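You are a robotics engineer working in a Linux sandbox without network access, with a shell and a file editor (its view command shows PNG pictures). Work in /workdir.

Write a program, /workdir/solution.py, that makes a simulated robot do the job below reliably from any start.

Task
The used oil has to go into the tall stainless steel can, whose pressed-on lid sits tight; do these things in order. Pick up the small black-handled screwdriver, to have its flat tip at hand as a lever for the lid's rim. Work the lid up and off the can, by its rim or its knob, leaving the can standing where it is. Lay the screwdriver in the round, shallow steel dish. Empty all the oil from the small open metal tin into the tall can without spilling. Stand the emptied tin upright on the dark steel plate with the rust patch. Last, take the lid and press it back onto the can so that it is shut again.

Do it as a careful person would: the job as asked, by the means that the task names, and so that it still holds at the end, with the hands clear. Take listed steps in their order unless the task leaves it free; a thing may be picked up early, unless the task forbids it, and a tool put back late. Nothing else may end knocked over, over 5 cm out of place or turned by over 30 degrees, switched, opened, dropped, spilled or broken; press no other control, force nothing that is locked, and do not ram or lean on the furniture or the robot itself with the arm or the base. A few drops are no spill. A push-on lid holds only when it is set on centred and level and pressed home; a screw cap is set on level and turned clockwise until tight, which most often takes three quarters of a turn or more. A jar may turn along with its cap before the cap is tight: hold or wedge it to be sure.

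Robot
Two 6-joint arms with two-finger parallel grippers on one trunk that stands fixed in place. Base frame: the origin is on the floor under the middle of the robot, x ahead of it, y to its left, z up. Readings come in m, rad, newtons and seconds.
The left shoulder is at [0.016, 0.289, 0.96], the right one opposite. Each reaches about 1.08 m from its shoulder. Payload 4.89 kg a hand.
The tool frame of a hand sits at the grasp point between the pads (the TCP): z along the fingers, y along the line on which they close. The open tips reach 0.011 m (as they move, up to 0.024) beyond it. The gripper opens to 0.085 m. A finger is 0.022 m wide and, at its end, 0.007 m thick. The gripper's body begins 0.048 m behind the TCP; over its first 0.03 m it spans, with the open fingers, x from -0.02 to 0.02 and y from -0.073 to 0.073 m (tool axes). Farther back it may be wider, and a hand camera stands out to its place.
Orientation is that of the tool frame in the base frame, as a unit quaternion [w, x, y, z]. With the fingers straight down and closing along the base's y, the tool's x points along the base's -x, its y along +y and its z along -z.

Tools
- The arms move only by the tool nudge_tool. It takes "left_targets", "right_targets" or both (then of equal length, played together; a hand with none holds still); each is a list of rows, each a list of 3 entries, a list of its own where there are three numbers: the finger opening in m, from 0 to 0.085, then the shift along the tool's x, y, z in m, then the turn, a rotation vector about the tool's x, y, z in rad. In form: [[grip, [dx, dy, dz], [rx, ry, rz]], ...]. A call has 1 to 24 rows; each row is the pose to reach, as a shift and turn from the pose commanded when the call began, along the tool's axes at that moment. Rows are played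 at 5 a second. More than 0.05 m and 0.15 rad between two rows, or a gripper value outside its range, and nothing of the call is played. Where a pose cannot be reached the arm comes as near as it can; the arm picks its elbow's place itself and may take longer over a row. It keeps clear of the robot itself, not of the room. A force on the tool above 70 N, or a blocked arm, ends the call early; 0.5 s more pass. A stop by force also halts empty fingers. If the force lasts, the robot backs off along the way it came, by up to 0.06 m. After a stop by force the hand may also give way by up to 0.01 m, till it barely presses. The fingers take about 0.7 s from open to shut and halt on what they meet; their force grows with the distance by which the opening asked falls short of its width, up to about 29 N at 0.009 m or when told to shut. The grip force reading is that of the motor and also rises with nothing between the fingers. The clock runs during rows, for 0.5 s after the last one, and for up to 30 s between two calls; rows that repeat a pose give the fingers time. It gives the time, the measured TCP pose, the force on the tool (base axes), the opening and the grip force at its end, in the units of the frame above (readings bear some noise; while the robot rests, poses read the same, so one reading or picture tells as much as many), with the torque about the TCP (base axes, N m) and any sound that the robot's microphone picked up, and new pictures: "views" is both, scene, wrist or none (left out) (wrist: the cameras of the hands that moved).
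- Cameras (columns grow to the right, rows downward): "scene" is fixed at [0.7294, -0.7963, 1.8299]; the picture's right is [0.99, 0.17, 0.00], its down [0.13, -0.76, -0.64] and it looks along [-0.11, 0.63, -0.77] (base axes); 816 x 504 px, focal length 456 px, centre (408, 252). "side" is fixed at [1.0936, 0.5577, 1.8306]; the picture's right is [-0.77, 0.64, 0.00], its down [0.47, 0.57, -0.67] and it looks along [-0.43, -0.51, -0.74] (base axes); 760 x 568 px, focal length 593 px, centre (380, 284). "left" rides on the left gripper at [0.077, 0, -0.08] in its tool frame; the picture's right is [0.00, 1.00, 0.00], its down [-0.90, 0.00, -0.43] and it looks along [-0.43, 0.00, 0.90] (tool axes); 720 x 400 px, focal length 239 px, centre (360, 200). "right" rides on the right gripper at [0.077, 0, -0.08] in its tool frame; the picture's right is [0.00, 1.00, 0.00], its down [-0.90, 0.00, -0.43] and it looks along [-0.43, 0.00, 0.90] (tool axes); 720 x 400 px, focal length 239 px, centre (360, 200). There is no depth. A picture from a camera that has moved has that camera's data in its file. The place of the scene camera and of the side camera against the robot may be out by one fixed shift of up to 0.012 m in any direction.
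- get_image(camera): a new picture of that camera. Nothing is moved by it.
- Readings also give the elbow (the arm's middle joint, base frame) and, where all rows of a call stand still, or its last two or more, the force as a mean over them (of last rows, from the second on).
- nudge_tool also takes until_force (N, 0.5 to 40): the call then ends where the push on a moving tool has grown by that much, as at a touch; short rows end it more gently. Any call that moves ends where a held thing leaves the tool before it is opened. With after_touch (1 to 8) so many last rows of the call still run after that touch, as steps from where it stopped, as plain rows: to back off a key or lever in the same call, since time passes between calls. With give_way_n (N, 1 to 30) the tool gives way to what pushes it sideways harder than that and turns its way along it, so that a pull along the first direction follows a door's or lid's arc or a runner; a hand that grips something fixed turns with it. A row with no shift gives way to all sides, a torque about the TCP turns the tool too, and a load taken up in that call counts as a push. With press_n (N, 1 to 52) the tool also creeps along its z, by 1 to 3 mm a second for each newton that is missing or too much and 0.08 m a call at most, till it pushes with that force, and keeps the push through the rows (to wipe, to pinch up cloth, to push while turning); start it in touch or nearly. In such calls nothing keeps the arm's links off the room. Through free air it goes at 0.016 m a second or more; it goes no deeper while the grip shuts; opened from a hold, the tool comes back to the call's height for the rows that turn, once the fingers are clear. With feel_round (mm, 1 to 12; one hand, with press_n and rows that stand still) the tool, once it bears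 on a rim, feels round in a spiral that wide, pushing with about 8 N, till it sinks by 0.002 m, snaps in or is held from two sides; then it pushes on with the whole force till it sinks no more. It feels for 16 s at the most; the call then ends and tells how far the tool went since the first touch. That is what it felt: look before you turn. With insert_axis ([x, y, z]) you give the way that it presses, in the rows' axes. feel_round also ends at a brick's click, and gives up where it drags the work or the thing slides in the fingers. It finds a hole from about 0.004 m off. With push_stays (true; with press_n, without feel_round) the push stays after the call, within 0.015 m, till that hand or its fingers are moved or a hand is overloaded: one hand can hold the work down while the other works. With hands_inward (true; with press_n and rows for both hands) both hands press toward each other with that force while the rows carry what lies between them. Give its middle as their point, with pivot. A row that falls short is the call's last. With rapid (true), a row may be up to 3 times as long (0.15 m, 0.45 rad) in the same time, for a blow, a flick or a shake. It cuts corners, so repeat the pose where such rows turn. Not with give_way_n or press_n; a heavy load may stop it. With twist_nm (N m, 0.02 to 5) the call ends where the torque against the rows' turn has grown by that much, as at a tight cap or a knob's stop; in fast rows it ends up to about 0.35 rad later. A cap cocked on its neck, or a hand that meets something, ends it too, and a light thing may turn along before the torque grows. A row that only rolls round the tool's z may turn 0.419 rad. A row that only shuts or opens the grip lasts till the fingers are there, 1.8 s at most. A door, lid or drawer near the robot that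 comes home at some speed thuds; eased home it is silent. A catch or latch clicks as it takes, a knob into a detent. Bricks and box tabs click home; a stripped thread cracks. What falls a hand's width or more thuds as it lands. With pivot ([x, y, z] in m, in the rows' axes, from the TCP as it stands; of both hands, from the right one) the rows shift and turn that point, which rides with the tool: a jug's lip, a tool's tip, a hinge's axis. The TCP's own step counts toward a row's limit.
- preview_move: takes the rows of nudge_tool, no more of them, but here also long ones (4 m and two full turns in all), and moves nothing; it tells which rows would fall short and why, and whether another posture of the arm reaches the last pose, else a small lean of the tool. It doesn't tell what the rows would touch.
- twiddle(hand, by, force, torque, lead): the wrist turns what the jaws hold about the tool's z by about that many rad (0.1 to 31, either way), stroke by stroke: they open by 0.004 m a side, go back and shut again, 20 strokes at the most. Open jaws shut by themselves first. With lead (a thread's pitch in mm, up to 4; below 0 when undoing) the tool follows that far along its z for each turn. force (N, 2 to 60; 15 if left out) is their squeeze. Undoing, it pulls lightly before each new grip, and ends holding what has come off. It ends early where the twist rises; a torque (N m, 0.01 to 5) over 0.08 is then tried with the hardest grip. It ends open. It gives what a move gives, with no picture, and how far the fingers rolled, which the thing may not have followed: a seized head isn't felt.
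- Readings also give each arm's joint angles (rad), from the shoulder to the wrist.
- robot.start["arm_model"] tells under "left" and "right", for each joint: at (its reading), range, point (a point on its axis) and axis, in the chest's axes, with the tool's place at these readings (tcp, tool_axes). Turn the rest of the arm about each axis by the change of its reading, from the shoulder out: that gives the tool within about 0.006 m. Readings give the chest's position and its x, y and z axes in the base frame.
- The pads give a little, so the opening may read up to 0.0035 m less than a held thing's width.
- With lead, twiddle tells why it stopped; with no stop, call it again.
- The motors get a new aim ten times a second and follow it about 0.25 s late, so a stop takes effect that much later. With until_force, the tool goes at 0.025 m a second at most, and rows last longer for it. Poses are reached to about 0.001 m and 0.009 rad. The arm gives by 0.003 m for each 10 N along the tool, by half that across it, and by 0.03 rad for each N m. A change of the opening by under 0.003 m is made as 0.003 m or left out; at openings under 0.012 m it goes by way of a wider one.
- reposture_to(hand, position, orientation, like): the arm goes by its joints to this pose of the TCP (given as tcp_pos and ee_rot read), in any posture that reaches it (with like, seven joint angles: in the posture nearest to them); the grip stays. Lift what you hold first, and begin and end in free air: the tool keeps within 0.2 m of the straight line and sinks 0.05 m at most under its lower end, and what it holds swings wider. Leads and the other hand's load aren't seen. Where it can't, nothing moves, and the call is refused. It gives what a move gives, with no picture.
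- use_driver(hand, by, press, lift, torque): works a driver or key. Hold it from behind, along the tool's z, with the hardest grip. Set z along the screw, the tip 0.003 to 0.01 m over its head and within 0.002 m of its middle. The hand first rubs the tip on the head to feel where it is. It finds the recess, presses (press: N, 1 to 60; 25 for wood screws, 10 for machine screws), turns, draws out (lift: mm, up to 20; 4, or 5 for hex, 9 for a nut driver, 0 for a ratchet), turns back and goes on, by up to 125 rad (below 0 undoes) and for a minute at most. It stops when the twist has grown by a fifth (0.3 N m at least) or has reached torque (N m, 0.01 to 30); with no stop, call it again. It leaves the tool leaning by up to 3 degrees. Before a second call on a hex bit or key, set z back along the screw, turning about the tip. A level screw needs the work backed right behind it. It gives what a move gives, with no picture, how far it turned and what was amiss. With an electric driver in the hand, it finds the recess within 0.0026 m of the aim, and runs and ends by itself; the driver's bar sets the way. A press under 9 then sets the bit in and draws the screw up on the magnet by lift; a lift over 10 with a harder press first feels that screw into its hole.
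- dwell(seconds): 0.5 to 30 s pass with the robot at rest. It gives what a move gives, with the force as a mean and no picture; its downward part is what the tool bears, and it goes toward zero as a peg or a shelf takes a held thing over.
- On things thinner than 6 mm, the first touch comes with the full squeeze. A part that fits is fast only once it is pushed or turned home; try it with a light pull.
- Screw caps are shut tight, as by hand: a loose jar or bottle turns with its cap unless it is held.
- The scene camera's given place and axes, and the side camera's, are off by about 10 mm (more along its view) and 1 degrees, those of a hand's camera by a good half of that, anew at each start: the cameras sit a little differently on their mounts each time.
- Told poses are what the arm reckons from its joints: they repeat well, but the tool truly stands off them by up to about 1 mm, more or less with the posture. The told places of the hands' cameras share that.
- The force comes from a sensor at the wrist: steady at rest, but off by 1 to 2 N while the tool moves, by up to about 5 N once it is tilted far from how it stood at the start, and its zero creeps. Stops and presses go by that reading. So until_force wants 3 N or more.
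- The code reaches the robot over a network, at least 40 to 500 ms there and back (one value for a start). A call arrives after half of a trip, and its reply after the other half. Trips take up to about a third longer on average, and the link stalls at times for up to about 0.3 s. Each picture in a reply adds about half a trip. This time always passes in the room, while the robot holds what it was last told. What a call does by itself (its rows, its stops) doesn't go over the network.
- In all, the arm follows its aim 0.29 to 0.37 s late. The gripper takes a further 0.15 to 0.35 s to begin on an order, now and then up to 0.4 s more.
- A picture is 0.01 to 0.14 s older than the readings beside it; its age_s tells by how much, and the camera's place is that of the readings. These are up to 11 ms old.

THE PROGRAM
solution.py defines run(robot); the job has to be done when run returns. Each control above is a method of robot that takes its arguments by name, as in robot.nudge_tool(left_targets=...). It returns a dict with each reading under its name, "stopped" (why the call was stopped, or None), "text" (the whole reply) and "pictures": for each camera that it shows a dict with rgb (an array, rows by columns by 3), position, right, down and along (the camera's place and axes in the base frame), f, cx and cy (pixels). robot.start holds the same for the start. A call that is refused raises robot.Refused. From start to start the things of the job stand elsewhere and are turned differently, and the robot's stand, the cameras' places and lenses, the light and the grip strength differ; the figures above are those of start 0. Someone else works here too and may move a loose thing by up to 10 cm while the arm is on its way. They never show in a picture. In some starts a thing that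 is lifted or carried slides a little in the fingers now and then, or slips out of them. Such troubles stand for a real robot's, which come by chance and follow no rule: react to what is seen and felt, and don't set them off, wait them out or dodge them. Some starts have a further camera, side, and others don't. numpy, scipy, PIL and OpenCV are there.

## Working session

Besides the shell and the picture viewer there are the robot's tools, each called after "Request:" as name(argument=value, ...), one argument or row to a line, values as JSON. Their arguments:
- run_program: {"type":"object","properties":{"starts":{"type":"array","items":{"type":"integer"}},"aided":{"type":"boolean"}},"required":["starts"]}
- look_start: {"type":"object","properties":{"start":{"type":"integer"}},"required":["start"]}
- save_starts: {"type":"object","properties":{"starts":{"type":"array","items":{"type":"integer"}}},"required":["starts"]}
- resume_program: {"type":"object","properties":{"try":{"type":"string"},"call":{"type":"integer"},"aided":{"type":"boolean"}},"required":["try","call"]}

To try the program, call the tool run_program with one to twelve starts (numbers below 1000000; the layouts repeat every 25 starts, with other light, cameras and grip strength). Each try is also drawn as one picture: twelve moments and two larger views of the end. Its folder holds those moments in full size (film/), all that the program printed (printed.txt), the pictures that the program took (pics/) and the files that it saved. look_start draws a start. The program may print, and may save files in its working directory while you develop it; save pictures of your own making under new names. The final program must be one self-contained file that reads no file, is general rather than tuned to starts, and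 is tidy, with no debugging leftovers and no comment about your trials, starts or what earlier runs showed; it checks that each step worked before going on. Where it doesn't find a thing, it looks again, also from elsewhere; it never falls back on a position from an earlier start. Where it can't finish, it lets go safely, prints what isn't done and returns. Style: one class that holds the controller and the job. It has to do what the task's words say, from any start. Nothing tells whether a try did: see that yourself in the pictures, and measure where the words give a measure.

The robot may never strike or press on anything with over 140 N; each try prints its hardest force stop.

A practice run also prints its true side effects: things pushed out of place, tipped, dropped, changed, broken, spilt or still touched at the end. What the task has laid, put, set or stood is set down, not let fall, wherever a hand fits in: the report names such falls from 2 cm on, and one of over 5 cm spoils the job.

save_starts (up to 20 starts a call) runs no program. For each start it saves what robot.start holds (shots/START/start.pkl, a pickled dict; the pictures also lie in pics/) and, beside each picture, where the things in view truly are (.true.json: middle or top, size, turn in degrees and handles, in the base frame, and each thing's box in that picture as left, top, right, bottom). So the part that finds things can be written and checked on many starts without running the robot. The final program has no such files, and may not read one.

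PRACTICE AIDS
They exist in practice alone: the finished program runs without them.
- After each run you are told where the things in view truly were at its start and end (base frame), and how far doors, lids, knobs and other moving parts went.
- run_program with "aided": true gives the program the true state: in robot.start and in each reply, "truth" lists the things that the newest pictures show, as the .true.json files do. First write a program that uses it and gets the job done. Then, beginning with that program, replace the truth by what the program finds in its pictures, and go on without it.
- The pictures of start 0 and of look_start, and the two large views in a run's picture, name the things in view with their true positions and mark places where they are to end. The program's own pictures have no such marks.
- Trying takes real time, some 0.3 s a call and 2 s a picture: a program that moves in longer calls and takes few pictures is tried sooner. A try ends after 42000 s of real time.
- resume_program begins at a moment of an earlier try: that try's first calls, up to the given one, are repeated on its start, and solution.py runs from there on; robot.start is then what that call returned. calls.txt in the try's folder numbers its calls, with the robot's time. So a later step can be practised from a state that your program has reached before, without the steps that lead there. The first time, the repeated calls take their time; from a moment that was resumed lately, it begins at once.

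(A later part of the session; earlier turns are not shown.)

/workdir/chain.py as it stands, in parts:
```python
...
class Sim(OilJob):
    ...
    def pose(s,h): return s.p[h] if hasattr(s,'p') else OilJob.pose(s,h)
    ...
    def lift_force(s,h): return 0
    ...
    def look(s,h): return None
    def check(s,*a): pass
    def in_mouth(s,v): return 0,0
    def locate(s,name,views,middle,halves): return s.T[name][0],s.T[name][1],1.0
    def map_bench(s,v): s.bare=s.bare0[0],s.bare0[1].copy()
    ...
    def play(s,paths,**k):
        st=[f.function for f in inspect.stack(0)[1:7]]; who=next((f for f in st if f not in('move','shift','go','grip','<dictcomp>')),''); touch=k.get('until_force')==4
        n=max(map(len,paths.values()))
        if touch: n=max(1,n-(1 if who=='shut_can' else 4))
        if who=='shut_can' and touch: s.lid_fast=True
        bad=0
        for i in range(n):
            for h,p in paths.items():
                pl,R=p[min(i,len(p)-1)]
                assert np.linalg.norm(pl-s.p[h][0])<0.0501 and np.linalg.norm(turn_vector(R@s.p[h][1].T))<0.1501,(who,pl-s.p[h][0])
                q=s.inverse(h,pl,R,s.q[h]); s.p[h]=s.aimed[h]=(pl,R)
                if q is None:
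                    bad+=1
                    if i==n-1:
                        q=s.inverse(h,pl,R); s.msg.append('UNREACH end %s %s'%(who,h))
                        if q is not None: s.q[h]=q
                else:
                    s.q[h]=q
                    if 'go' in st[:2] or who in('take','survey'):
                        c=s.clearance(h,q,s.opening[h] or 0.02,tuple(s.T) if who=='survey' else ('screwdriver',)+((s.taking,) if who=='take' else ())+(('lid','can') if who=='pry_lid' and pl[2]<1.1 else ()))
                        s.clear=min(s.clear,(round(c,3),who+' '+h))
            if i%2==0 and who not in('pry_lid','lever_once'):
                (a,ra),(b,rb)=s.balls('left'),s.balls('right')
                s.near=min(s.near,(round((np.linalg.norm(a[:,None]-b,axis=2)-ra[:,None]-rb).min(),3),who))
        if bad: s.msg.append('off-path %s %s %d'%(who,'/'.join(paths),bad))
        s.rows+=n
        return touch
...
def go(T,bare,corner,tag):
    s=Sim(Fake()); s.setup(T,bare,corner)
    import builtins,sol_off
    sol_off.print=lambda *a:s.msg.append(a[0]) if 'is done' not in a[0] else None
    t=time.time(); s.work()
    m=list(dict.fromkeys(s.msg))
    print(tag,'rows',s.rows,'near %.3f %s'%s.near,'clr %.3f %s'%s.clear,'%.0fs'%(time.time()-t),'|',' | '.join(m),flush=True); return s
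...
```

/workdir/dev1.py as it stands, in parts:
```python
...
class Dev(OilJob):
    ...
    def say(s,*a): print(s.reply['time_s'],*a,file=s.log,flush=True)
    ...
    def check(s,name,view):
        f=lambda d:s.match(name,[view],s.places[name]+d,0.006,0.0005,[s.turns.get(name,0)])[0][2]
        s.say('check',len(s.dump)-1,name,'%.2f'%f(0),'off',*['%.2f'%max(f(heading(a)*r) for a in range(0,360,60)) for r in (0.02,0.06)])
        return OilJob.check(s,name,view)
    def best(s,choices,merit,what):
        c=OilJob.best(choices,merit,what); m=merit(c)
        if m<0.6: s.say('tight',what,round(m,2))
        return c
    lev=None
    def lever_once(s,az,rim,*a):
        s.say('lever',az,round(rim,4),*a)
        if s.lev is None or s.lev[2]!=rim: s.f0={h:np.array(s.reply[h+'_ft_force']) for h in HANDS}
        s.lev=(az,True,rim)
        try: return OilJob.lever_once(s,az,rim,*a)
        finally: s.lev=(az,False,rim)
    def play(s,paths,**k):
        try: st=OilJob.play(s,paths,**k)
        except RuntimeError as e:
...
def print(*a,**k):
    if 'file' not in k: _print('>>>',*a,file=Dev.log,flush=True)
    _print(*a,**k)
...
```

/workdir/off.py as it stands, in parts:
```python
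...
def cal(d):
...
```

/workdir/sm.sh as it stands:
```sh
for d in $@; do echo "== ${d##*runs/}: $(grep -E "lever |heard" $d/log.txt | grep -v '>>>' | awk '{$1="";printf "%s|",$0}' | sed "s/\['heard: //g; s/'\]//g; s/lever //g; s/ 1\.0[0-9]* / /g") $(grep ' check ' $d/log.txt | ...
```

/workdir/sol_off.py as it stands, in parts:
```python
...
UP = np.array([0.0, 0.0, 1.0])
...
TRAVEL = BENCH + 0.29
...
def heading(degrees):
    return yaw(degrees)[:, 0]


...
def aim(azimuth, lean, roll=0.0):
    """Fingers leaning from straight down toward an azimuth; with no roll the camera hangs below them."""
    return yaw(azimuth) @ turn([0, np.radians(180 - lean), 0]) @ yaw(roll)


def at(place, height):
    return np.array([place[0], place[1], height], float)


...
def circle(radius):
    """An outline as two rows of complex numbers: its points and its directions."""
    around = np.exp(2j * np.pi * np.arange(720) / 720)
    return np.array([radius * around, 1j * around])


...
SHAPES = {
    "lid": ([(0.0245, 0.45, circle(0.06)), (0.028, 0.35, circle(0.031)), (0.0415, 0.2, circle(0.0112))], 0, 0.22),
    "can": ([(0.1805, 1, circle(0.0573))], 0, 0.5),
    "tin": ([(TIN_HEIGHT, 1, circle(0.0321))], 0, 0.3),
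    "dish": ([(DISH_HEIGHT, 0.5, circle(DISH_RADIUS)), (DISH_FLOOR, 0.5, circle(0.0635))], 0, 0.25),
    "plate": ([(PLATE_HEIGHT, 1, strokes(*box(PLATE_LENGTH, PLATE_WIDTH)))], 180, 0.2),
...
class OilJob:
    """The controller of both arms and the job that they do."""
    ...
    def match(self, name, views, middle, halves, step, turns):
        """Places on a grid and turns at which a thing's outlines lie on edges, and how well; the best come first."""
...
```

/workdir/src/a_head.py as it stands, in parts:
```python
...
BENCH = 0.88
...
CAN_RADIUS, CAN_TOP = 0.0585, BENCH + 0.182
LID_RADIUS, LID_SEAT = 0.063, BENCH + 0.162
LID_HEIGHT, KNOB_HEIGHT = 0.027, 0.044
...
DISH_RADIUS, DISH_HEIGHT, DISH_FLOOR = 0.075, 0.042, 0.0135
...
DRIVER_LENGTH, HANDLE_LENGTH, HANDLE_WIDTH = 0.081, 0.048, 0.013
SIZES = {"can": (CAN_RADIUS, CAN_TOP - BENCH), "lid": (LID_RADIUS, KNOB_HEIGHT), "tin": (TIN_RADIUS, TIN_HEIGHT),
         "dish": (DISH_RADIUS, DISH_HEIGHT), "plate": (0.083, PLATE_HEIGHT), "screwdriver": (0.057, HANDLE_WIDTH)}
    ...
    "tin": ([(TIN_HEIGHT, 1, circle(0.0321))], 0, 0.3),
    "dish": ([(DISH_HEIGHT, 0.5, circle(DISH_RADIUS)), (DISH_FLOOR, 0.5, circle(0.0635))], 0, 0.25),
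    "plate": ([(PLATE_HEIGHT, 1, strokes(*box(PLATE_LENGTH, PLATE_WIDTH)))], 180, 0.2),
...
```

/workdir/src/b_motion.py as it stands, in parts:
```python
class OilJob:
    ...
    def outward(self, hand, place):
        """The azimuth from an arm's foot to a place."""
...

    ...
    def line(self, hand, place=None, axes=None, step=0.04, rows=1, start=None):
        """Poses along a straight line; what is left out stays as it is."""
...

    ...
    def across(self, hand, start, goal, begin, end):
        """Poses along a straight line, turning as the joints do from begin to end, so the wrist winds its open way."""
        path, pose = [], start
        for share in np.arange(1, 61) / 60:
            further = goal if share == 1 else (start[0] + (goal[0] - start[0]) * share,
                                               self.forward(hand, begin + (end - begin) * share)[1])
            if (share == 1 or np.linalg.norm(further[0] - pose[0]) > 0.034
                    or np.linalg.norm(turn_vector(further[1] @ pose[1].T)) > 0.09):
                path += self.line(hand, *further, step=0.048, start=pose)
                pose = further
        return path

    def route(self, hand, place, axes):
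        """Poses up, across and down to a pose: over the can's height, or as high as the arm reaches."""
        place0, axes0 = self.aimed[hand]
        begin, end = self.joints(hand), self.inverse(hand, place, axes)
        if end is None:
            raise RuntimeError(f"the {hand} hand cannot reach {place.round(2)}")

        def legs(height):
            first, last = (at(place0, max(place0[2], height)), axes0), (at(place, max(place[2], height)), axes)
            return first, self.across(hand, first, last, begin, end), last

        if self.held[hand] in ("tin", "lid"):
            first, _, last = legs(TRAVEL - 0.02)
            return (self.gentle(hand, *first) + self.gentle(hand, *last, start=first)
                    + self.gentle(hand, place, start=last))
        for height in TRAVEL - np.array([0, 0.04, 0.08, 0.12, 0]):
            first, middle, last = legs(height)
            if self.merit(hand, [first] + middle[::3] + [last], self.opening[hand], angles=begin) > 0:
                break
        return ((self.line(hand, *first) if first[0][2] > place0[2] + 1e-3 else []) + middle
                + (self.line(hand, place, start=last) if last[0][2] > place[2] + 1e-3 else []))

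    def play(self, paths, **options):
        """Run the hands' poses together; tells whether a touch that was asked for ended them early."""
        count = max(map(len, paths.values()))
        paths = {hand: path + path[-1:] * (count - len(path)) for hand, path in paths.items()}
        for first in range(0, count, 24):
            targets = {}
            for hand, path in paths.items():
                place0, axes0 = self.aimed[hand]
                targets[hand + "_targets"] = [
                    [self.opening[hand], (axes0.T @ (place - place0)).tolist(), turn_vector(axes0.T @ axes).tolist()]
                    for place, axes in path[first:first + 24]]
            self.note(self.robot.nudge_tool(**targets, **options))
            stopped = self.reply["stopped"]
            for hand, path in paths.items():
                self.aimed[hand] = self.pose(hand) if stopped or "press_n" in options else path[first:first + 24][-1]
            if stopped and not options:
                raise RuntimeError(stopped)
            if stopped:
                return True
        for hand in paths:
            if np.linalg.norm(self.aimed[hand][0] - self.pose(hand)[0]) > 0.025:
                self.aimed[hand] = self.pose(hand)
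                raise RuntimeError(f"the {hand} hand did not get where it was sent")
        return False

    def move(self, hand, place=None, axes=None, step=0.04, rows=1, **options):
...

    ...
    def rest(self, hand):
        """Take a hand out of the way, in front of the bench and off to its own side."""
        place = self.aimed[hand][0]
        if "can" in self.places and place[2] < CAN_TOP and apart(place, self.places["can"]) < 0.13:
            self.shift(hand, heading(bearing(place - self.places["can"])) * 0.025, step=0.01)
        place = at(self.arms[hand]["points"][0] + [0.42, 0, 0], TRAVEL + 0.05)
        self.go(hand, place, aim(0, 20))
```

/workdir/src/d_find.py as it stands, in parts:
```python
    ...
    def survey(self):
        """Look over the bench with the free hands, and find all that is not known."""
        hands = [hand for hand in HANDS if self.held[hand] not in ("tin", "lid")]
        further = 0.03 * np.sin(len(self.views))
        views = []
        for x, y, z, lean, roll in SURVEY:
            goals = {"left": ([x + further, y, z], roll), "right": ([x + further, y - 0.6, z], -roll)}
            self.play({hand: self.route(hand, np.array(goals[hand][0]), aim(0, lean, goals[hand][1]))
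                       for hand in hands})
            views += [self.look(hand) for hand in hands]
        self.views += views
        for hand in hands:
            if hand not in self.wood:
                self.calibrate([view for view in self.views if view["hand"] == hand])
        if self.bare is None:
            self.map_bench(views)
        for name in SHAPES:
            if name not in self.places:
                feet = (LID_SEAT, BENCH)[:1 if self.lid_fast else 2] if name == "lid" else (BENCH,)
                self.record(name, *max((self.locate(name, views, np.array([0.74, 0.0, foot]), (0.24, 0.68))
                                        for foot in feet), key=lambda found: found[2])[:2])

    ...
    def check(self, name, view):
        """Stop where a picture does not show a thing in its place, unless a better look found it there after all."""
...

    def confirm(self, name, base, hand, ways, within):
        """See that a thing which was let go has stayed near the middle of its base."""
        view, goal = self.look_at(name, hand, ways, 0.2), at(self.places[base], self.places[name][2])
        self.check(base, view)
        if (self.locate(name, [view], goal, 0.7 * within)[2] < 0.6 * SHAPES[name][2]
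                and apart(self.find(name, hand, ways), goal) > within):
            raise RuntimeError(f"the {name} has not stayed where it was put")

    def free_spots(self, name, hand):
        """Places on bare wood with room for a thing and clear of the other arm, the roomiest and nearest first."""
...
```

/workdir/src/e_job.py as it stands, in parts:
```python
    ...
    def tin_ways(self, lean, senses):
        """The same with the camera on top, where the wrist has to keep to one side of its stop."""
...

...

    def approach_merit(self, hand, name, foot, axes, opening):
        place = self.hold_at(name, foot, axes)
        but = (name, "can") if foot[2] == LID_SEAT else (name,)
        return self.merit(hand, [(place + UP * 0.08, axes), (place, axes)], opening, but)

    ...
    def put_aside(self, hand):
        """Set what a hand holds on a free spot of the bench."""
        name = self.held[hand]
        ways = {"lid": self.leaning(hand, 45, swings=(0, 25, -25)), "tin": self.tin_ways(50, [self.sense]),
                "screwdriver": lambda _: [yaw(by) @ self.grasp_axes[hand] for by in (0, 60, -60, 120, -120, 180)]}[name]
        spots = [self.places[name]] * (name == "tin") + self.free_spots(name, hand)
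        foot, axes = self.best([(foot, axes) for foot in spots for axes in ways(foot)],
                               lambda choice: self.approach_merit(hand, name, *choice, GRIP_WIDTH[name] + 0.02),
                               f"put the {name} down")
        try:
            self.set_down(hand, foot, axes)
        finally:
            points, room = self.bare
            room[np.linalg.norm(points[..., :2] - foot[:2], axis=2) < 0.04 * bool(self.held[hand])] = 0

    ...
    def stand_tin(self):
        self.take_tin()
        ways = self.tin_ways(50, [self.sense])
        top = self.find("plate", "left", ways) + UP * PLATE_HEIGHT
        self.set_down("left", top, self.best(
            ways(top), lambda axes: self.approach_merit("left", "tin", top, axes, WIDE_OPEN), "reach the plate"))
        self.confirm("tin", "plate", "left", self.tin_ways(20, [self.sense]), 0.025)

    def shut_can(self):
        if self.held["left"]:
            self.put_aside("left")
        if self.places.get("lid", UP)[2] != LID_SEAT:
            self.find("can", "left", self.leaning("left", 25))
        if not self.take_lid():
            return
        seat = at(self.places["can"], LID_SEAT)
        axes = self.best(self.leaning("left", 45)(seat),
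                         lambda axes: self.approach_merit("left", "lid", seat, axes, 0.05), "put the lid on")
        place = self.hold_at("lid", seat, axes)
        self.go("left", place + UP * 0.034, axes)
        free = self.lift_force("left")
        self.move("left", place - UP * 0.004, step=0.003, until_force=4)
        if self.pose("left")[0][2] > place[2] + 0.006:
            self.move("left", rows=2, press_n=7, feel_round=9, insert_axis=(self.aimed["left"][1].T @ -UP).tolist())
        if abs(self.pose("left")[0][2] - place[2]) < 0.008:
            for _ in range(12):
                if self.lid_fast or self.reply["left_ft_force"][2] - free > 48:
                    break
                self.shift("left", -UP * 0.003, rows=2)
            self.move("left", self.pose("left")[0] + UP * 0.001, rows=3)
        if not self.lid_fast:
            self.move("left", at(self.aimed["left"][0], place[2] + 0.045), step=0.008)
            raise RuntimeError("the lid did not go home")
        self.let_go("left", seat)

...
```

Request:
resume_program(
  try="040_start41",
  call=144,
)

```text
start 41: the program ran to its end; ended at 399 s after 75 calls; force stops 0; side effects: none; picture: runs/044_start41/film.png
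truly, at the start (base frame, m): small screwdriver middle [0.684, -0.093, 0.886], turned 40.0 degrees; stainless rag can middle [0.72, 0.07, 0.971], turned 97.0 degrees; steel parts dish middle [0.728, -0.388, 0.901], turned -32.0 degrees; open oil tin middle [0.587, 0.318, 0.901], turned 152.0 degrees; rusty steel plate middle [0.609, 0.523, 0.885], turned 51.0 degrees; rag can lid middle [0.72, 0.07, 1.064], turned 97.0 degrees
truly, at the end (base frame, m): small screwdriver middle [0.729, -0.388, 0.9], turned 3.0 degrees; stainless rag can middle [0.723, 0.069, 0.971], turned 100.0 degrees; steel parts dish middle [0.728, -0.388, 0.901], turned -32.0 degrees; open oil tin middle [0.609, 0.523, 0.911], turned 171.0 degrees; rusty steel plate middle [0.609, 0.523, 0.885], turned 51.0 degrees; rag can lid middle [0.724, 0.07, 1.091], turned 107.0 degrees; rough steel block middle [0.88, -0.06, 0.895], turned -90.0 degrees; bright steel plate middle [0.875, 0.275, 0.886], turned -101.0 degrees; oil brush middle [1.005, 0.2, 0.886], turned -107.0 degrees; aluminium workpiece middle [0.53, -0.765, 1.023], turned -90.0 degrees; plastic rinsing cup middle [1.055, 0.02, 0.918], turned -90.0 degrees; coarse buffing disc middle [0.895, -0.225, 0.885], turned -90.0 degrees; vice jaw middle [0.518, -0.763, 0.955], slid to -0.0004 (shut -0.036, open 0.07); vice handle middle [0.424, -0.762, 0.933], turned to -39.4 degrees (shut 0.0, open 360.0)
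truly, parts that move: vice jaw slides from -36 (shut) to 70 (open) mm: -0.4 at the start, -0.4 to -0.4 on the way, -0.4 at the end; vice handle turns from 0 (shut) to 360 (open) degrees: -39.4 at the start, -39.4 to -39.4 on the way, -39.4 at the end
-1.6 1:25.7 1:25.5 0:16.1 0:16.1 0:15.9
-0.8 1:25.6 1:25.1 0:16.4 1:25.7 0:16.8
0 1:25.3 0:16.3 0:16.2 0:16.4 1:26.0
0.8 1:25.3 0:16.1 0:16.0 0:16.2 1:25.3
1.6 1:25.4 1:24.4 0:16.8 1:24.6 1:24.1
```

```bash
cd /workdir && python3 - <<'E'
def sub(f,a,b):
    t=open(f).read(); assert t.count(a)==1,(f,a,t.count(a)); open(f,'w').write(t.replace(a,b))
f='src/e_job.py'
sub(f,'''        self.go("left", place + UP * 0.034, axes)
        free = self.lift_force("left")
        self.move("left", place - UP * 0.004, step=0.003, until_force=4)
        if self.pose("left")[0][2] > place[2] + 0.006:
            self.move("left", rows=2, press_n=7, feel_round=9, insert_axis=(self.aimed["left"][1].T @ -UP).tolist())
        if abs(self.pose("left")[0][2] - place[2]) < 0.008:
            for _ in range(12):
''','''        self.go("left", place + UP * 0.045, axes)
        free = self.lift_force("left")
        if self.feel_for_seat(place):
            for _ in range(12):
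''')
sub(f,'''    def shut_can(self):
''','''    def feel_for_seat(self, place):
        """Lower the lid at the points of a growing spiral till it sinks past the can's rim; tells whether it did."""
        for count in range(24):
            spot = place + heading(137.5 * count) * 0.001 * np.sqrt(count)
            if count:
                self.move("left", at(spot, self.aimed["left"][0][2] + 0.007), rows=2)
            self.move("left", spot - UP * 0.004, step=0.003, until_force=4)
            if self.pose("left")[0][2] < place[2] + 0.015:
                return True
        return False

    def shut_can(self):
''')
sub(f,'''    def approach_merit(self, hand, name, foot, axes, opening):''','''    def approach_merit(self, hand, name, foot, axes, opening, above=0.08):''')
sub(f,'''[(place + UP * 0.08, axes), (place, axes)], opening, but)''','''[(place + UP * above, axes), (place, axes)], opening, but)''')
sub(f,'''GRIP_WIDTH[name] + 0.02),
                               f"put''','''GRIP_WIDTH[name] + 0.02, 0.22),
                               f"put''')
f='src/b_motion.py'
sub(f,'''        def legs(height):
            first, last = (at(place0, max(place0[2], height)), axes0), (at(place, max(place[2], height)), axes)
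            return''','''        def legs(height, back=0.0):
            first = at(place0 - heading(self.outward(hand, place0)) * back, max(place0[2], height)), axes0
            last = at(place, max(place[2], height)), axes
            return''')
sub(f,'''        for height in TRAVEL - np.array([0, 0.04, 0.08, 0.12, 0]):
            first, middle, last = legs(height)
''','''        for lower, back in ((0, 0), (0.04, 0), (0.08, 0), (0.12, 0), (0, 0.06)):
            first, middle, last = legs(TRAVEL - lower, back)
''')
sub(f,'''(self.line(hand, *first) if first[0][2] > place0[2] + 1e-3 else [])''','''(self.line(hand, *first) if back or first[0][2] > place0[2] + 1e-3 else [])''')
sub(f,'''np.linalg.norm(further[0] - pose[0]) > 0.034
''','''np.linalg.norm(further[0] - pose[0]) > (0.018 if self.held[hand] else 0.034)
''')
sub(f,'''        """Take a hand out of the way, in front of the bench and off to its own side."""
''','''        """Take a hand out of the way to its own side: in front of the bench, or with a load over it."""
''')
sub(f,'''        place = at(self.arms[hand]["points"][0] + [0.42, 0, 0], TRAVEL + 0.05)
        self.go(hand, place, aim(0, 20))
''','''        side = self.arms[hand]["points"][0][1]
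        place = (self.corner[0] + 0.14, 1.25 * side, TRAVEL) if self.held[hand] else (0.48, side, TRAVEL + 0.05)
        self.go(hand, np.array(place), aim(0, 20))
''')
sub(f,'''if stopped or "press_n" in options else''','''if stopped else''')
E
sed -i "s/(1 if who=='shut_can' else 4)/(1 if who=='feel_for_seat' else 4)/; s/if who=='shut_can' and touch/if who=='feel_for_seat' and touch/" chain.py
python3 chain.py | awk '{print $1,$3,$5,$6,$8,$9,$10, substr($0,index($0,"|"))}' | paste - - | cut -c1-200
cat > up.py <<'E'
from off import *
import os,sol_off
SHAPES['b']=([(0.001,1,circle(0.0310))],0,0.3)
for d in sorted(glob.glob('runs/0[34][0159]_start*')):
    if not os.path.exists(d+'/views.pkl'): continue
    try: n,s,V,T=cal(d)
    except Exception as e: continue
    o=[]
    for i,v in enumerate(V):
        if v['tag'] and v['tag'][0]=='tin' and v['tag'][1][2]>0.885:
            p,_,sc=s.locate('tin',[v],v['tag'][1],0.05)
            o.append('%d: %.2f %.2f |'%(i,sc,s.match('b',[v],p,0.002,0.0005,[0])[0][2]))
    if o: print(d[5:],*o,end='  ')
E
python3 up.py
```

```text
[0, 2, 4, 5, 7, 8, 9, [0, 1, 2, 3, 4, 5, 6, 7, 8, 9, 10, 11, 12, 13, 14, 15, 16, 17, 18, 19, 20, 21, 22, 23]	0 796 0.177 look_at 0.016 take left | 
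1 813 0.177 look_at 0.016 take left | 	2 786 0.169 look_at 0.016 take left | 
3 796 0.183 look_at 0.016 take left | 	4 872 0.173 look_at 0.016 take left | 
5 839 0.188 look_at 0.014 take right | 	6 797 0.169 look_at 0.016 take left | 
7 811 0.184 look_at 0.016 take left | 	8 788 0.169 look_at 0.016 take left | 
9 827 0.178 look_at 0.014 take right | 	10 796 0.169 look_at 0.016 take left | 
11 899 0.184 look_at 0.016 take left | 	12 907 0.177 look_at 0.016 take left | 
13 842 0.141 look_at 0.016 take left | 	14 796 0.154 look_at 0.016 take left | 
15 885 0.185 look_at 0.016 take left | 	16 822 0.146 look_at 0.016 take left | 
17 831 0.163 shut_can 0.016 take left | 	18 818 0.176 look_at 0.016 take left | 
19 835 0.176 look_at 0.016 take left | 	20 852 0.169 look_at 0.016 take left | 
21 776 0.169 look_at 0.016 take left | 	22 787 0.191 look_at 0.016 take left | 
23 819 0.177 look_at 0.016 take left | 	24 800 0.169 look_at 0.016 take left | 
031_start10 21: 0.70 0.70 |  031_start12 23: 0.76 0.60 |  031_start13 19: 0.72 0.71 |  031_start4 19: 0.56 0.62 |  031_start6 19: 0.75 0.63 |  031_start8 19: 0.71 0.60 |  031_start9 19: 0.77 0.66 |  035_start14 22: 0.73 0.58 |  035_start15 22: 0.66 0.62 |  035_start16 25: 0.81 0.75 |  035_start17 22: 0.49 0.76 |  035_start18 26: 0.69 0.70 |  035_start2 22: 0.74 0.70 |  035_start23 22: 0.59 0.75 |  035_start7 22: 0.60 0.60 |  039_start11 22: 0.75 0.67 |  039_start19 22: 0.75 0.71 |  039_start20 28: 0.56 0.67 |  039_start23 22: 0.62 0.71 |  039_start3 22: 0.68 0.73 |  040_start21 23: 0.59 0.64 |  040_start22 23: 0.59 0.70 |  040_start24 23: 0.79 0.79 |  040_start41 23: 0.76 0.74 |  040_start42 23: 0.55 0.78 |  040_start43 23: 0.64 0.74 |  040_start44 27: 0.78 0.71 | 30: 0.77 0.63 |  040_start5 23: 0.72 0.61 |  041_start45 31: 0.58 0.68 |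  041_start46 35: 0.65 0.64 |  041_start47 29: 0.44 0.05 |  041_start50 27: 0.72 0.83 | 28: 0.59 0.75 | 31: 0.62 0.75 |  
```

```bash
cd /workdir && python3 - <<'E'
def sub(f,a,b):
    t=open(f).read(); assert t.count(a)==1,(f,a,t.count(a)); open(f,'w').write(t.replace(a,b))
f='src/a_head.py'
sub(f,'''SIZES = {"can": (CAN_RADIUS, CAN_TOP - BENCH), "lid": (LID_RADIUS, KNOB_HEIGHT), "tin"''','''SIZES = {"lid": (LID_RADIUS, KNOB_HEIGHT), "can": (CAN_RADIUS, CAN_TOP - BENCH), "tin"''')
sub(f,'''    "dish": ([(DISH_HEIGHT''','''    "tin's floor": ([(0.001, 1, circle(0.031))], 0, 0.25),
    "dish": ([(DISH_HEIGHT''')
f='src/d_find.py'
sub(f,'for name in SHAPES:','for name in SIZES:')
sub(f,'''has stayed near the middle of its base."""''','''has stayed near the middle of its base; gives the picture."""''')
sub(f,'''has not stayed where it was put")
''','''has not stayed where it was put")
        return view
''')
f='src/e_job.py'
sub(f,'''        self.confirm("tin", "plate", "left", self.tin_ways(20, [self.sense]), 0.025)
''','''        view = self.confirm("tin", "plate", "left", self.tin_ways(20, [self.sense]), 0.025)
        foot = self.locate("tin", [view], top, 0.025)[0]
        if self.match("tin's floor", [view], foot, 0.002, 0.0005, [0])[0][2] < SHAPES["tin's floor"][2]:
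            raise RuntimeError("the tin does not stand upright")
''')
sub('dev1.py','''    lev=None
''','''    def feel_for_seat(s,place):
        t=s.reply['time_s']; r=OilJob.feel_for_seat(s,place); s.say('seat',r,'%.0fs'%(s.reply['time_s']-t),((s.pose('left')[0]-place)*1e3).round(1)); return r
    lev=None
''')
sub('chain.py','''    def check(s,*a): pass
''','''    def check(s,*a): pass
    def match(s,*a): return [(0,0,1)]
''')
E
sed -i "s/'>>>|tight|DROP|STOP'/'>>>|tight|DROP|seat True [0-9][0-9]|seat True [5-9]|seat False'/" sm.sh
python3 chain.py 3 22 | tail -2; ./mk.sh dev1.py; awk 'length>120' src/*.py
```

```text
 3 rows 796 near 0.183 look_at clr 0.016 take left 1s | 
22 rows 787 near 0.191 look_at clr 0.016 take left 2s | 
```

Request:
run_program(
  starts=[41,51,52,53,54,55,56,57,58,59,60,61],
  aided=true,
)

```text
start 41: the program ran to its end; ended at 319 s after 156 calls; force stops 0; side effects: none; picture: runs/045_start41/film.png
truly, at the start (base frame, m): small screwdriver middle [0.684, -0.093, 0.886], turned 40.0 degrees; stainless rag can middle [0.72, 0.07, 0.971], turned 97.0 degrees; steel parts dish middle [0.728, -0.388, 0.901], turned -32.0 degrees; open oil tin middle [0.587, 0.318, 0.901], turned 152.0 degrees; rusty steel plate middle [0.609, 0.523, 0.885], turned 51.0 degrees; rag can lid middle [0.72, 0.07, 1.064], turned 97.0 degrees
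truly, at the end (base frame, m): small screwdriver middle [0.726, -0.388, 0.9], turned 3.0 degrees; stainless rag can middle [0.723, 0.07, 0.971], turned 100.0 degrees; steel parts dish middle [0.728, -0.388, 0.901], turned -32.0 degrees; open oil tin middle [0.607, 0.524, 0.911], turned 171.0 degrees; rusty steel plate middle [0.609, 0.523, 0.885], turned 51.0 degrees; rag can lid middle [0.723, 0.07, 1.064], turned 105.0 degrees; aluminium workpiece middle [0.53, -0.765, 1.023], turned -90.0 degrees; vice jaw middle [0.518, -0.763, 0.955], slid to -0.0004 (shut -0.036, open 0.07)
truly, parts that move: vice jaw slides from -36 (shut) to 70 (open) mm: -0.4 at the start, -0.4 to -0.4 on the way, -0.4 at the end; lamp lower arm turns from -10 (shut) to 14 (open) degrees: -0 at the start, -0 to -0 on the way, -0 at the end; vice handle turns from 0 (shut) to 360 (open) degrees: -39.4 at the start, -39.4 to -39.4 on the way, -39.4 at the end
The job is done.

start 51: the program ran to its end; ended at 325 s after 153 calls; force stops 0; side effects: none; picture: runs/045_start51/film.png
truly, at the start (base frame, m): small screwdriver middle [0.633, -0.141, 0.886], turned -12.0 degrees; stainless rag can middle [0.689, 0.021, 0.971], turned 3.0 degrees; steel parts dish middle [0.799, -0.501, 0.901], turned 0.0 degrees; open oil tin middle [0.579, 0.173, 0.901], turned 166.0 degrees; rusty steel plate middle [0.599, 0.387, 0.885], turned -73.0 degrees; rag can lid middle [0.689, 0.021, 1.064], turned 3.0 degrees
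truly, at the end (base frame, m): small screwdriver middle [0.799, -0.501, 0.9], turned -7.0 degrees; stainless rag can middle [0.691, 0.02, 0.971], turned 1.0 degrees; steel parts dish middle [0.799, -0.501, 0.901], turned 0.0 degrees; open oil tin middle [0.598, 0.388, 0.911], turned -173.0 degrees; rusty steel plate middle [0.599, 0.387, 0.885], turned -73.0 degrees; rag can lid middle [0.691, 0.02, 1.064], turned 2.0 degrees; aluminium workpiece middle [0.53, -0.765, 1.023], turned -90.0 degrees; vice jaw middle [0.518, -0.763, 0.955], slid to -0.0004 (shut -0.036, open 0.07); vice handle middle [0.424, -0.762, 0.933], turned to -39.4 degrees (shut 0.0, open 360.0)
truly, parts that move: vice jaw slides from -36 (shut) to 70 (open) mm: -0.4 at the start, -0.4 to -0.4 on the way, -0.4 at the end; lamp lower arm turns from -10 (shut) to 14 (open) degrees: -0 at the start, -0 to -0 on the way, -0 at the end; vice handle turns from 0 (shut) to 360 (open) degrees: -39.4 at the start, -39.4 to -39.4 on the way, -39.4 at the end
The job is done.

start 52: the program ran to its end; ended at 321 s after 152 calls; force stops 0; side effects: none; picture: runs/045_start52/film.png
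truly, at the start (base frame, m): small screwdriver middle [0.764, -0.205, 0.886], turned 144.0 degrees; stainless rag can middle [0.804, 0.1, 0.971], turned -8.0 degrees; steel parts dish middle [0.749, -0.534, 0.901], turned -166.0 degrees; open oil tin middle [0.727, 0.278, 0.901], turned -26.0 degrees; rusty steel plate middle [0.817, 0.539, 0.885], turned 74.0 degrees; rag can lid middle [0.804, 0.1, 1.064], turned -8.0 degrees
truly, at the end (base frame, m): small screwdriver middle [0.749, -0.533, 0.9], turned -9.0 degrees; stainless rag can middle [0.81, 0.096, 0.971], turned -5.0 degrees; steel parts dish middle [0.749, -0.534, 0.901], turned -166.0 degrees; open oil tin middle [0.817, 0.539, 0.911], turned -5.0 degrees; rusty steel plate middle [0.817, 0.539, 0.885], turned 74.0 degrees; rag can lid middle [0.81, 0.096, 1.064], turned -6.0 degrees; aluminium workpiece middle [0.58, -0.765, 1.023], turned -90.0 degrees; vice jaw middle [0.568, -0.763, 0.955], slid to -0.0004 (shut -0.036, open 0.07); vice handle middle [0.474, -0.762, 0.933], turned to -39.4 degrees (shut 0.0, open 360.0)
truly, parts that move: vice jaw slides from -36 (shut) to 70 (open) mm: -0.4 at the start, -0.4 to -0.4 on the way, -0.4 at the end; lamp lower arm turns from -10 (shut) to 14 (open) degrees: -0 at the start, -0 to -0 on the way, -0 at the end; vice handle turns from 0 (shut) to 360 (open) degrees: -39.4 at the start, -39.4 to -39.4 on the way, -39.4 at the end; vice tommy bar slides from 0 (shut) to 132 (open) mm: -0 at the start, -0 to -0 on the way, -0 at the end
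The job is done.

start 53: the program ran to its end; ended at 416 s after 200 calls; force stops 0; side effects: none; picture: runs/045_start53/film.png
truly, at the start (base frame, m): small screwdriver middle [0.61, -0.34, 0.886], turned 40.0 degrees; stainless rag can middle [0.71, 0.01, 0.971], turned -106.0 degrees; steel parts dish middle [0.621, -0.497, 0.901], turned -121.0 degrees; open oil tin middle [0.621, 0.227, 0.901], turned 53.0 degrees; rusty steel plate middle [0.683, 0.39, 0.885], turned 27.0 degrees; rag can lid middle [0.71, 0.01, 1.064], turned -106.0 degrees
truly, at the end (base frame, m): small screwdriver middle [0.615, -0.495, 0.9], turned -8.0 degrees; stainless rag can middle [0.714, 0.008, 0.971], turned -106.0 degrees; steel parts dish middle [0.621, -0.497, 0.901], turned -121.0 degrees; open oil tin middle [0.684, 0.397, 0.911], turned 55.0 degrees; rusty steel plate middle [0.689, 0.395, 0.885], turned 26.0 degrees; rag can lid middle [0.714, 0.008, 1.064], turned -107.0 degrees; aluminium workpiece middle [0.53, -0.765, 1.023], turned -90.0 degrees; vice jaw middle [0.518, -0.763, 0.955], slid to -0.0004 (shut -0.036, open 0.07)
truly, parts that move: lamp lower arm turns from -10 (shut) to 14 (open) degrees: -0 at the start, -0 to -0 on the way, -0 at the end; vice jaw slides from -36 (shut) to 70 (open) mm: -0.4 at the start, -0.4 to -0.4 on the way, -0.4 at the end; vice tommy bar slides from 0 (shut) to 132 (open) mm: -0 at the start, -0 to -0 on the way, -0 at the end; vice handle turns from 0 (shut) to 360 (open) degrees: -39.4 at the start, -39.4 to -39.4 on the way, -39.4 at the end
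Trouble with standing the tin on the plate: the tin did not come to rest where it should.
Trouble with standing the tin on the plate: the tin slipped out of the left hand.
Trouble with shutting the can: the lid slipped out of the left hand.
The job is done.

start 54: the program ran to its end; ended at 336 s after 155 calls; force stops 0; side effects: none; picture: runs/045_start54/film.png
truly, at the start (base frame, m): small screwdriver middle [0.664, -0.06, 0.886], turned -173.0 degrees; stainless rag can middle [0.706, 0.235, 0.971], turned -139.0 degrees; steel parts dish middle [0.699, -0.345, 0.901], turned 125.0 degrees; open oil tin middle [0.617, 0.039, 0.901], turned 22.0 degrees; rusty steel plate middle [0.651, 0.422, 0.885], turned -146.0 degrees; rag can lid middle [0.706, 0.235, 1.064], turned -139.0 degrees
truly, at the end (base frame, m): small screwdriver middle [0.701, -0.345, 0.9], turned 7.0 degrees; stainless rag can middle [0.707, 0.233, 0.971], turned -139.0 degrees; steel parts dish middle [0.699, -0.345, 0.901], turned 125.0 degrees; open oil tin middle [0.649, 0.422, 0.911], turned 57.0 degrees; rusty steel plate middle [0.651, 0.422, 0.885], turned -146.0 degrees; rag can lid middle [0.707, 0.233, 1.064], turned -140.0 degrees; aluminium workpiece middle [0.53, -0.715, 1.023], turned -90.0 degrees; vice jaw middle [0.518, -0.713, 0.955], slid to -0.0004 (shut -0.036, open 0.07); vice handle middle [0.424, -0.712, 0.933], turned to -39.4 degrees (shut 0.0, open 360.0); vice tommy bar middle [0.421, -0.67, 0.882], slid to -0.0 (shut 0.0, open 0.132)
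truly, parts that move: vice jaw slides from -36 (shut) to 70 (open) mm: -0.4 at the start, -0.4 to -0.4 on the way, -0.4 at the end; lamp lower arm turns from -10 (shut) to 14 (open) degrees: -0 at the start, -0 to -0 on the way, -0 at the end; vice handle turns from 0 (shut) to 360 (open) degrees: -39.4 at the start, -39.4 to -39.4 on the way, -39.4 at the end; vice tommy bar slides from 0 (shut) to 132 (open) mm: -0 at the start, -0 to -0 on the way, -0 at the end
The job is done.

start 55: the program ran to its end; ended at 370 s after 155 calls; force stops 0; side effects: none; picture: runs/045_start55/film.png
truly, at the start (base frame, m): small screwdriver middle [0.578, -0.289, 0.886], turned -85.0 degrees; stainless rag can middle [0.649, -0.092, 0.971], turned 47.0 degrees; steel parts dish middle [0.686, -0.28, 0.901], turned 81.0 degrees; open oil tin middle [0.674, 0.133, 0.901], turned 49.0 degrees; rusty steel plate middle [0.624, 0.413, 0.885], turned 42.0 degrees; rag can lid middle [0.649, -0.092, 1.064], turned 47.0 degrees
truly, at the end (base frame, m): small screwdriver middle [0.688, -0.28, 0.9], turned 13.0 degrees; stainless rag can middle [0.65, -0.093, 0.971], turned 47.0 degrees; steel parts dish middle [0.686, -0.28, 0.901], turned 81.0 degrees; open oil tin middle [0.623, 0.414, 0.911], turned 74.0 degrees; rusty steel plate middle [0.624, 0.413, 0.885], turned 42.0 degrees; rag can lid middle [0.65, -0.093, 1.064], turned 72.0 degrees; aluminium workpiece middle [0.53, -0.815, 1.023], turned -90.0 degrees
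truly, parts that move: vice jaw slides from -36 (shut) to 70 (open) mm: -0.4 at the start, -0.4 to -0.4 on the way, -0.4 at the end; lamp lower arm turns from -10 (shut) to 14 (open) degrees: -0 at the start, -0 to -0 on the way, -0 at the end
The job is done.

start 56: the program ran to its end; ended at 318 s after 153 calls; force stops 0; side effects: none; picture: runs/045_start56/film.png
truly, at the start (base frame, m): small screwdriver middle [0.642, -0.138, 0.886], turned 151.0 degrees; stainless rag can middle [0.733, 0.11, 0.971], turned -11.0 degrees; steel parts dish middle [0.765, -0.448, 0.901], turned 25.0 degrees; open oil tin middle [0.694, 0.376, 0.901], turned 27.0 degrees; rusty steel plate middle [0.657, 0.56, 0.885], turned 87.0 degrees; rag can lid middle [0.733, 0.11, 1.064], turned -11.0 degrees
truly, at the end (base frame, m): small screwdriver middle [0.767, -0.448, 0.9], turned -2.0 degrees; stainless rag can middle [0.735, 0.107, 0.971], turned -9.0 degrees; steel parts dish middle [0.765, -0.448, 0.901], turned 25.0 degrees; open oil tin middle [0.657, 0.561, 0.911], turned 44.0 degrees; rusty steel plate middle [0.657, 0.56, 0.885], turned 87.0 degrees; rag can lid middle [0.735, 0.107, 1.064], turned -10.0 degrees; aluminium workpiece middle [0.58, -0.715, 1.023], turned -90.0 degrees; vice jaw middle [0.568, -0.713, 0.955], slid to -0.0004 (shut -0.036, open 0.07); vice handle middle [0.474, -0.712, 0.933], turned to -39.4 degrees (shut 0.0, open 360.0); vice tommy bar middle [0.471, -0.67, 0.882], slid to -0.0 (shut 0.0, open 0.132)
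truly, parts that move: vice jaw slides from -36 (shut) to 70 (open) mm: -0.4 at the start, -0.4 to -0.4 on the way, -0.4 at the end; vice handle turns from 0 (shut) to 360 (open) degrees: -39.4 at the start, -39.4 to -39.4 on the way, -39.4 at the end; vice tommy bar slides from 0 (shut) to 132 (open) mm: -0 at the start, -0 to -0 on the way, -0 at the end; lamp lower arm turns from -10 (shut) to 14 (open) degrees: -0 at the start, -0 to -0 on the way, -0 at the end
The job is done.

start 57: the program ran to its end; ended at 345 s after 154 calls; force stops 0; side effects: none; picture: runs/045_start57/film.png
truly, at the start (base frame, m): small screwdriver middle [0.68, -0.138, 0.886], turned 20.0 degrees; stainless rag can middle [0.743, -0.019, 0.971], turned -138.0 degrees; steel parts dish middle [0.702, -0.391, 0.901], turned 45.0 degrees; open oil tin middle [0.758, 0.187, 0.901], turned -89.0 degrees; rusty steel plate middle [0.711, 0.383, 0.885], turned 172.0 degrees; rag can lid middle [0.743, -0.019, 1.064], turned -138.0 degrees
truly, at the end (base frame, m): small screwdriver middle [0.7, -0.391, 0.9], turned 3.0 degrees; stainless rag can middle [0.747, -0.021, 0.971], turned -136.0 degrees; steel parts dish middle [0.702, -0.391, 0.901], turned 45.0 degrees; open oil tin middle [0.71, 0.384, 0.911], turned -74.0 degrees; rusty steel plate middle [0.711, 0.383, 0.885], turned 172.0 degrees; rag can lid middle [0.747, -0.021, 1.064], turned -137.0 degrees; aluminium workpiece middle [0.58, -0.765, 1.023], turned -90.0 degrees; vice jaw middle [0.568, -0.763, 0.955], slid to -0.0004 (shut -0.036, open 0.07); vice handle middle [0.474, -0.762, 0.933], turned to -39.4 degrees (shut 0.0, open 360.0)
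truly, parts that move: vice jaw slides from -36 (shut) to 70 (open) mm: -0.4 at the start, -0.4 to -0.4 on the way, -0.4 at the end; lamp lower arm turns from -10 (shut) to 14 (open) degrees: -0 at the start, -0 to -0 on the way, -0 at the end; vice handle turns from 0 (shut) to 360 (open) degrees: -39.4 at the start, -39.4 to -39.4 on the way, -39.4 at the end; vice tommy bar slides from 0 (shut) to 132 (open) mm: -0 at the start, -0 to -0 on the way, -0 at the end
The job is done.

start 58: the program ran to its end; ended at 353 s after 153 calls; force stops 0; side effects: none; picture: runs/045_start58/film.png
truly, at the start (base frame, m): small screwdriver middle [0.658, -0.043, 0.886], turned 125.0 degrees; stainless rag can middle [0.794, 0.124, 0.971], turned 20.0 degrees; steel parts dish middle [0.651, -0.238, 0.901], turned 152.0 degrees; open oil tin middle [0.605, 0.04, 0.901], turned -1.0 degrees; rusty steel plate middle [0.7, 0.447, 0.885], turned 45.0 degrees; rag can lid middle [0.794, 0.124, 1.064], turned 20.0 degrees
truly, at the end (base frame, m): small screwdriver middle [0.652, -0.237, 0.9], turned 17.0 degrees; stainless rag can middle [0.796, 0.122, 0.971], turned 20.0 degrees; steel parts dish middle [0.651, -0.238, 0.901], turned 152.0 degrees; open oil tin middle [0.697, 0.446, 0.911], turned 36.0 degrees; rusty steel plate middle [0.7, 0.447, 0.885], turned 45.0 degrees; rag can lid middle [0.796, 0.122, 1.064], turned 21.0 degrees; aluminium workpiece middle [0.53, -0.715, 1.023], turned -90.0 degrees; vice jaw middle [0.518, -0.713, 0.955], slid to -0.0004 (shut -0.036, open 0.07); vice handle middle [0.424, -0.712, 0.933], turned to -39.4 degrees (shut 0.0, open 360.0); vice tommy bar middle [0.421, -0.67, 0.882], slid to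 -0.0 (shut 0.0, open 0.132)
truly, parts that move: vice jaw slides from -36 (shut) to 70 (open) mm: -0.4 at the start, -0.4 to -0.4 on the way, -0.4 at the end; lamp lower arm turns from -10 (shut) to 14 (open) degrees: -0 at the start, -0 to -0 on the way, -0 at the end; vice handle turns from 0 (shut) to 360 (open) degrees: -39.4 at the start, -39.4 to -39.4 on the way, -39.4 at the end; vice tommy bar slides from 0 (shut) to 132 (open) mm: -0 at the start, -0 to -0 on the way, -0 at the end
The job is done.

start 59: the program ran to its end; ended at 337 s after 167 calls; force stops 0; side effects: none; picture: runs/045_start59/film.png
truly, at the start (base frame, m): small screwdriver middle [0.742, -0.104, 0.886], turned -16.0 degrees; stainless rag can middle [0.799, 0.018, 0.971], turned 170.0 degrees; steel parts dish middle [0.779, -0.432, 0.901], turned -120.0 degrees; open oil tin middle [0.733, 0.192, 0.901], turned -17.0 degrees; rusty steel plate middle [0.754, 0.52, 0.885], turned -66.0 degrees; rag can lid middle [0.799, 0.018, 1.064], turned 170.0 degrees
truly, at the end (base frame, m): small screwdriver middle [0.78, -0.432, 0.9], turned -1.0 degrees; stainless rag can middle [0.8, 0.019, 0.971], turned 172.0 degrees; steel parts dish middle [0.779, -0.432, 0.901], turned -120.0 degrees; open oil tin middle [0.753, 0.522, 0.911], turned 13.0 degrees; rusty steel plate middle [0.754, 0.52, 0.885], turned -66.0 degrees; rag can lid middle [0.8, 0.019, 1.064], turned 170.0 degrees; aluminium workpiece middle [0.58, -0.765, 1.023], turned -90.0 degrees; vice jaw middle [0.568, -0.763, 0.955], slid to -0.0004 (shut -0.036, open 0.07); vice handle middle [0.474, -0.762, 0.933], turned to -39.4 degrees (shut 0.0, open 360.0)
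truly, parts that move: vice jaw slides from -36 (shut) to 70 (open) mm: -0.4 at the start, -0.4 to -0.4 on the way, -0.4 at the end; lamp lower arm turns from -10 (shut) to 14 (open) degrees: -0 at the start, -0 to -0 on the way, -0 at the end; vice handle turns from 0 (shut) to 360 (open) degrees: -39.4 at the start, -39.4 to -39.4 on the way, -39.4 at the end
Trouble with laying the screwdriver in the dish: the screwdriver slipped out of the right hand.
The job is done.

start 60: the program ran to its end; ended at 386 s after 187 calls; force stops 0; side effects: none; picture: runs/045_start60/film.png
truly, at the start (base frame, m): small screwdriver middle [0.74, -0.075, 0.886], turned 57.0 degrees; stainless rag can middle [0.796, 0.16, 0.971], turned 10.0 degrees; steel parts dish middle [0.73, -0.347, 0.901], turned 80.0 degrees; open oil tin middle [0.644, 0.247, 0.901], turned 32.0 degrees; rusty steel plate middle [0.815, 0.513, 0.885], turned -74.0 degrees; rag can lid middle [0.796, 0.16, 1.064], turned 10.0 degrees
truly, at the end (base frame, m): small screwdriver middle [0.729, -0.346, 0.9], turned 6.0 degrees; stainless rag can middle [0.803, 0.157, 0.971], turned 15.0 degrees; steel parts dish middle [0.73, -0.347, 0.901], turned 80.0 degrees; open oil tin middle [0.814, 0.513, 0.911], turned 69.0 degrees; rusty steel plate middle [0.815, 0.513, 0.885], turned -74.0 degrees; rag can lid middle [0.803, 0.157, 1.064], turned 24.0 degrees; aluminium workpiece middle [0.58, -0.715, 1.023], turned -90.0 degrees; vice jaw middle [0.568, -0.713, 0.955], slid to -0.0004 (shut -0.036, open 0.07); vice handle middle [0.474, -0.712, 0.933], turned to -39.4 degrees (shut 0.0, open 360.0); vice tommy bar middle [0.471, -0.67, 0.882], slid to -0.0 (shut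 0.0, open 0.132)
truly, parts that move: vice jaw slides from -36 (shut) to 70 (open) mm: -0.4 at the start, -0.4 to -0.4 on the way, -0.4 at the end; vice handle turns from 0 (shut) to 360 (open) degrees: -39.4 at the start, -39.4 to -39.4 on the way, -39.4 at the end; vice tommy bar slides from 0 (shut) to 132 (open) mm: -0 at the start, -0 to -0 on the way, -0 at the end; lamp lower arm turns from -10 (shut) to 14 (open) degrees: -0 at the start, -0 to -0 on the way, -0 at the end
Trouble with pouring the oil: the tin slipped out of the left hand.
Trouble with standing the tin on the plate: the tin slipped out of the left hand.
The job is done.

start 61: the program ran to its end; ended at 410 s after 186 calls; force stops 0; side effects: none; picture: runs/045_start61/film.png
truly, at the start (base frame, m): small screwdriver middle [0.701, -0.187, 0.886], turned -60.0 degrees; stainless rag can middle [0.736, -0.017, 0.971], turned 35.0 degrees; steel parts dish middle [0.744, -0.345, 0.901], turned 11.0 degrees; open oil tin middle [0.696, 0.154, 0.901], turned 155.0 degrees; rusty steel plate middle [0.749, 0.507, 0.885], turned -95.0 degrees; rag can lid middle [0.736, -0.017, 1.064], turned 35.0 degrees
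truly, at the end (base frame, m): small screwdriver middle [0.745, -0.344, 0.9], turned 7.0 degrees; stainless rag can middle [0.74, -0.02, 0.971], turned 38.0 degrees; steel parts dish middle [0.744, -0.345, 0.901], turned 11.0 degrees; open oil tin middle [0.746, 0.502, 0.911], turned -169.0 degrees; rusty steel plate middle [0.749, 0.507, 0.885], turned -95.0 degrees; rag can lid middle [0.74, -0.02, 1.064], turned 43.0 degrees; aluminium workpiece middle [0.58, -0.715, 1.023], turned -90.0 degrees; vice jaw middle [0.568, -0.713, 0.955], slid to -0.0004 (shut -0.036, open 0.07); vice handle middle [0.474, -0.712, 0.933], turned to -39.4 degrees (shut 0.0, open 360.0); vice tommy bar middle [0.471, -0.67, 0.882], slid to -0.0 (shut 0.0, open 0.132)
truly, parts that move: vice jaw slides from -36 (shut) to 70 (open) mm: -0.4 at the start, -0.4 to -0.4 on the way, -0.4 at the end; vice tommy bar slides from 0 (shut) to 132 (open) mm: -0 at the start, -0 to -0 on the way, -0 at the end; vice handle turns from 0 (shut) to 360 (open) degrees: -39.4 at the start, -39.4 to -39.4 on the way, -39.4 at the end; lamp lower arm turns from -10 (shut) to 14 (open) degrees: -0 at the start, -0 to -0 on the way, -0 at the end
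Trouble with shutting the can: the lid slipped out of the left hand.
The job is done.
```

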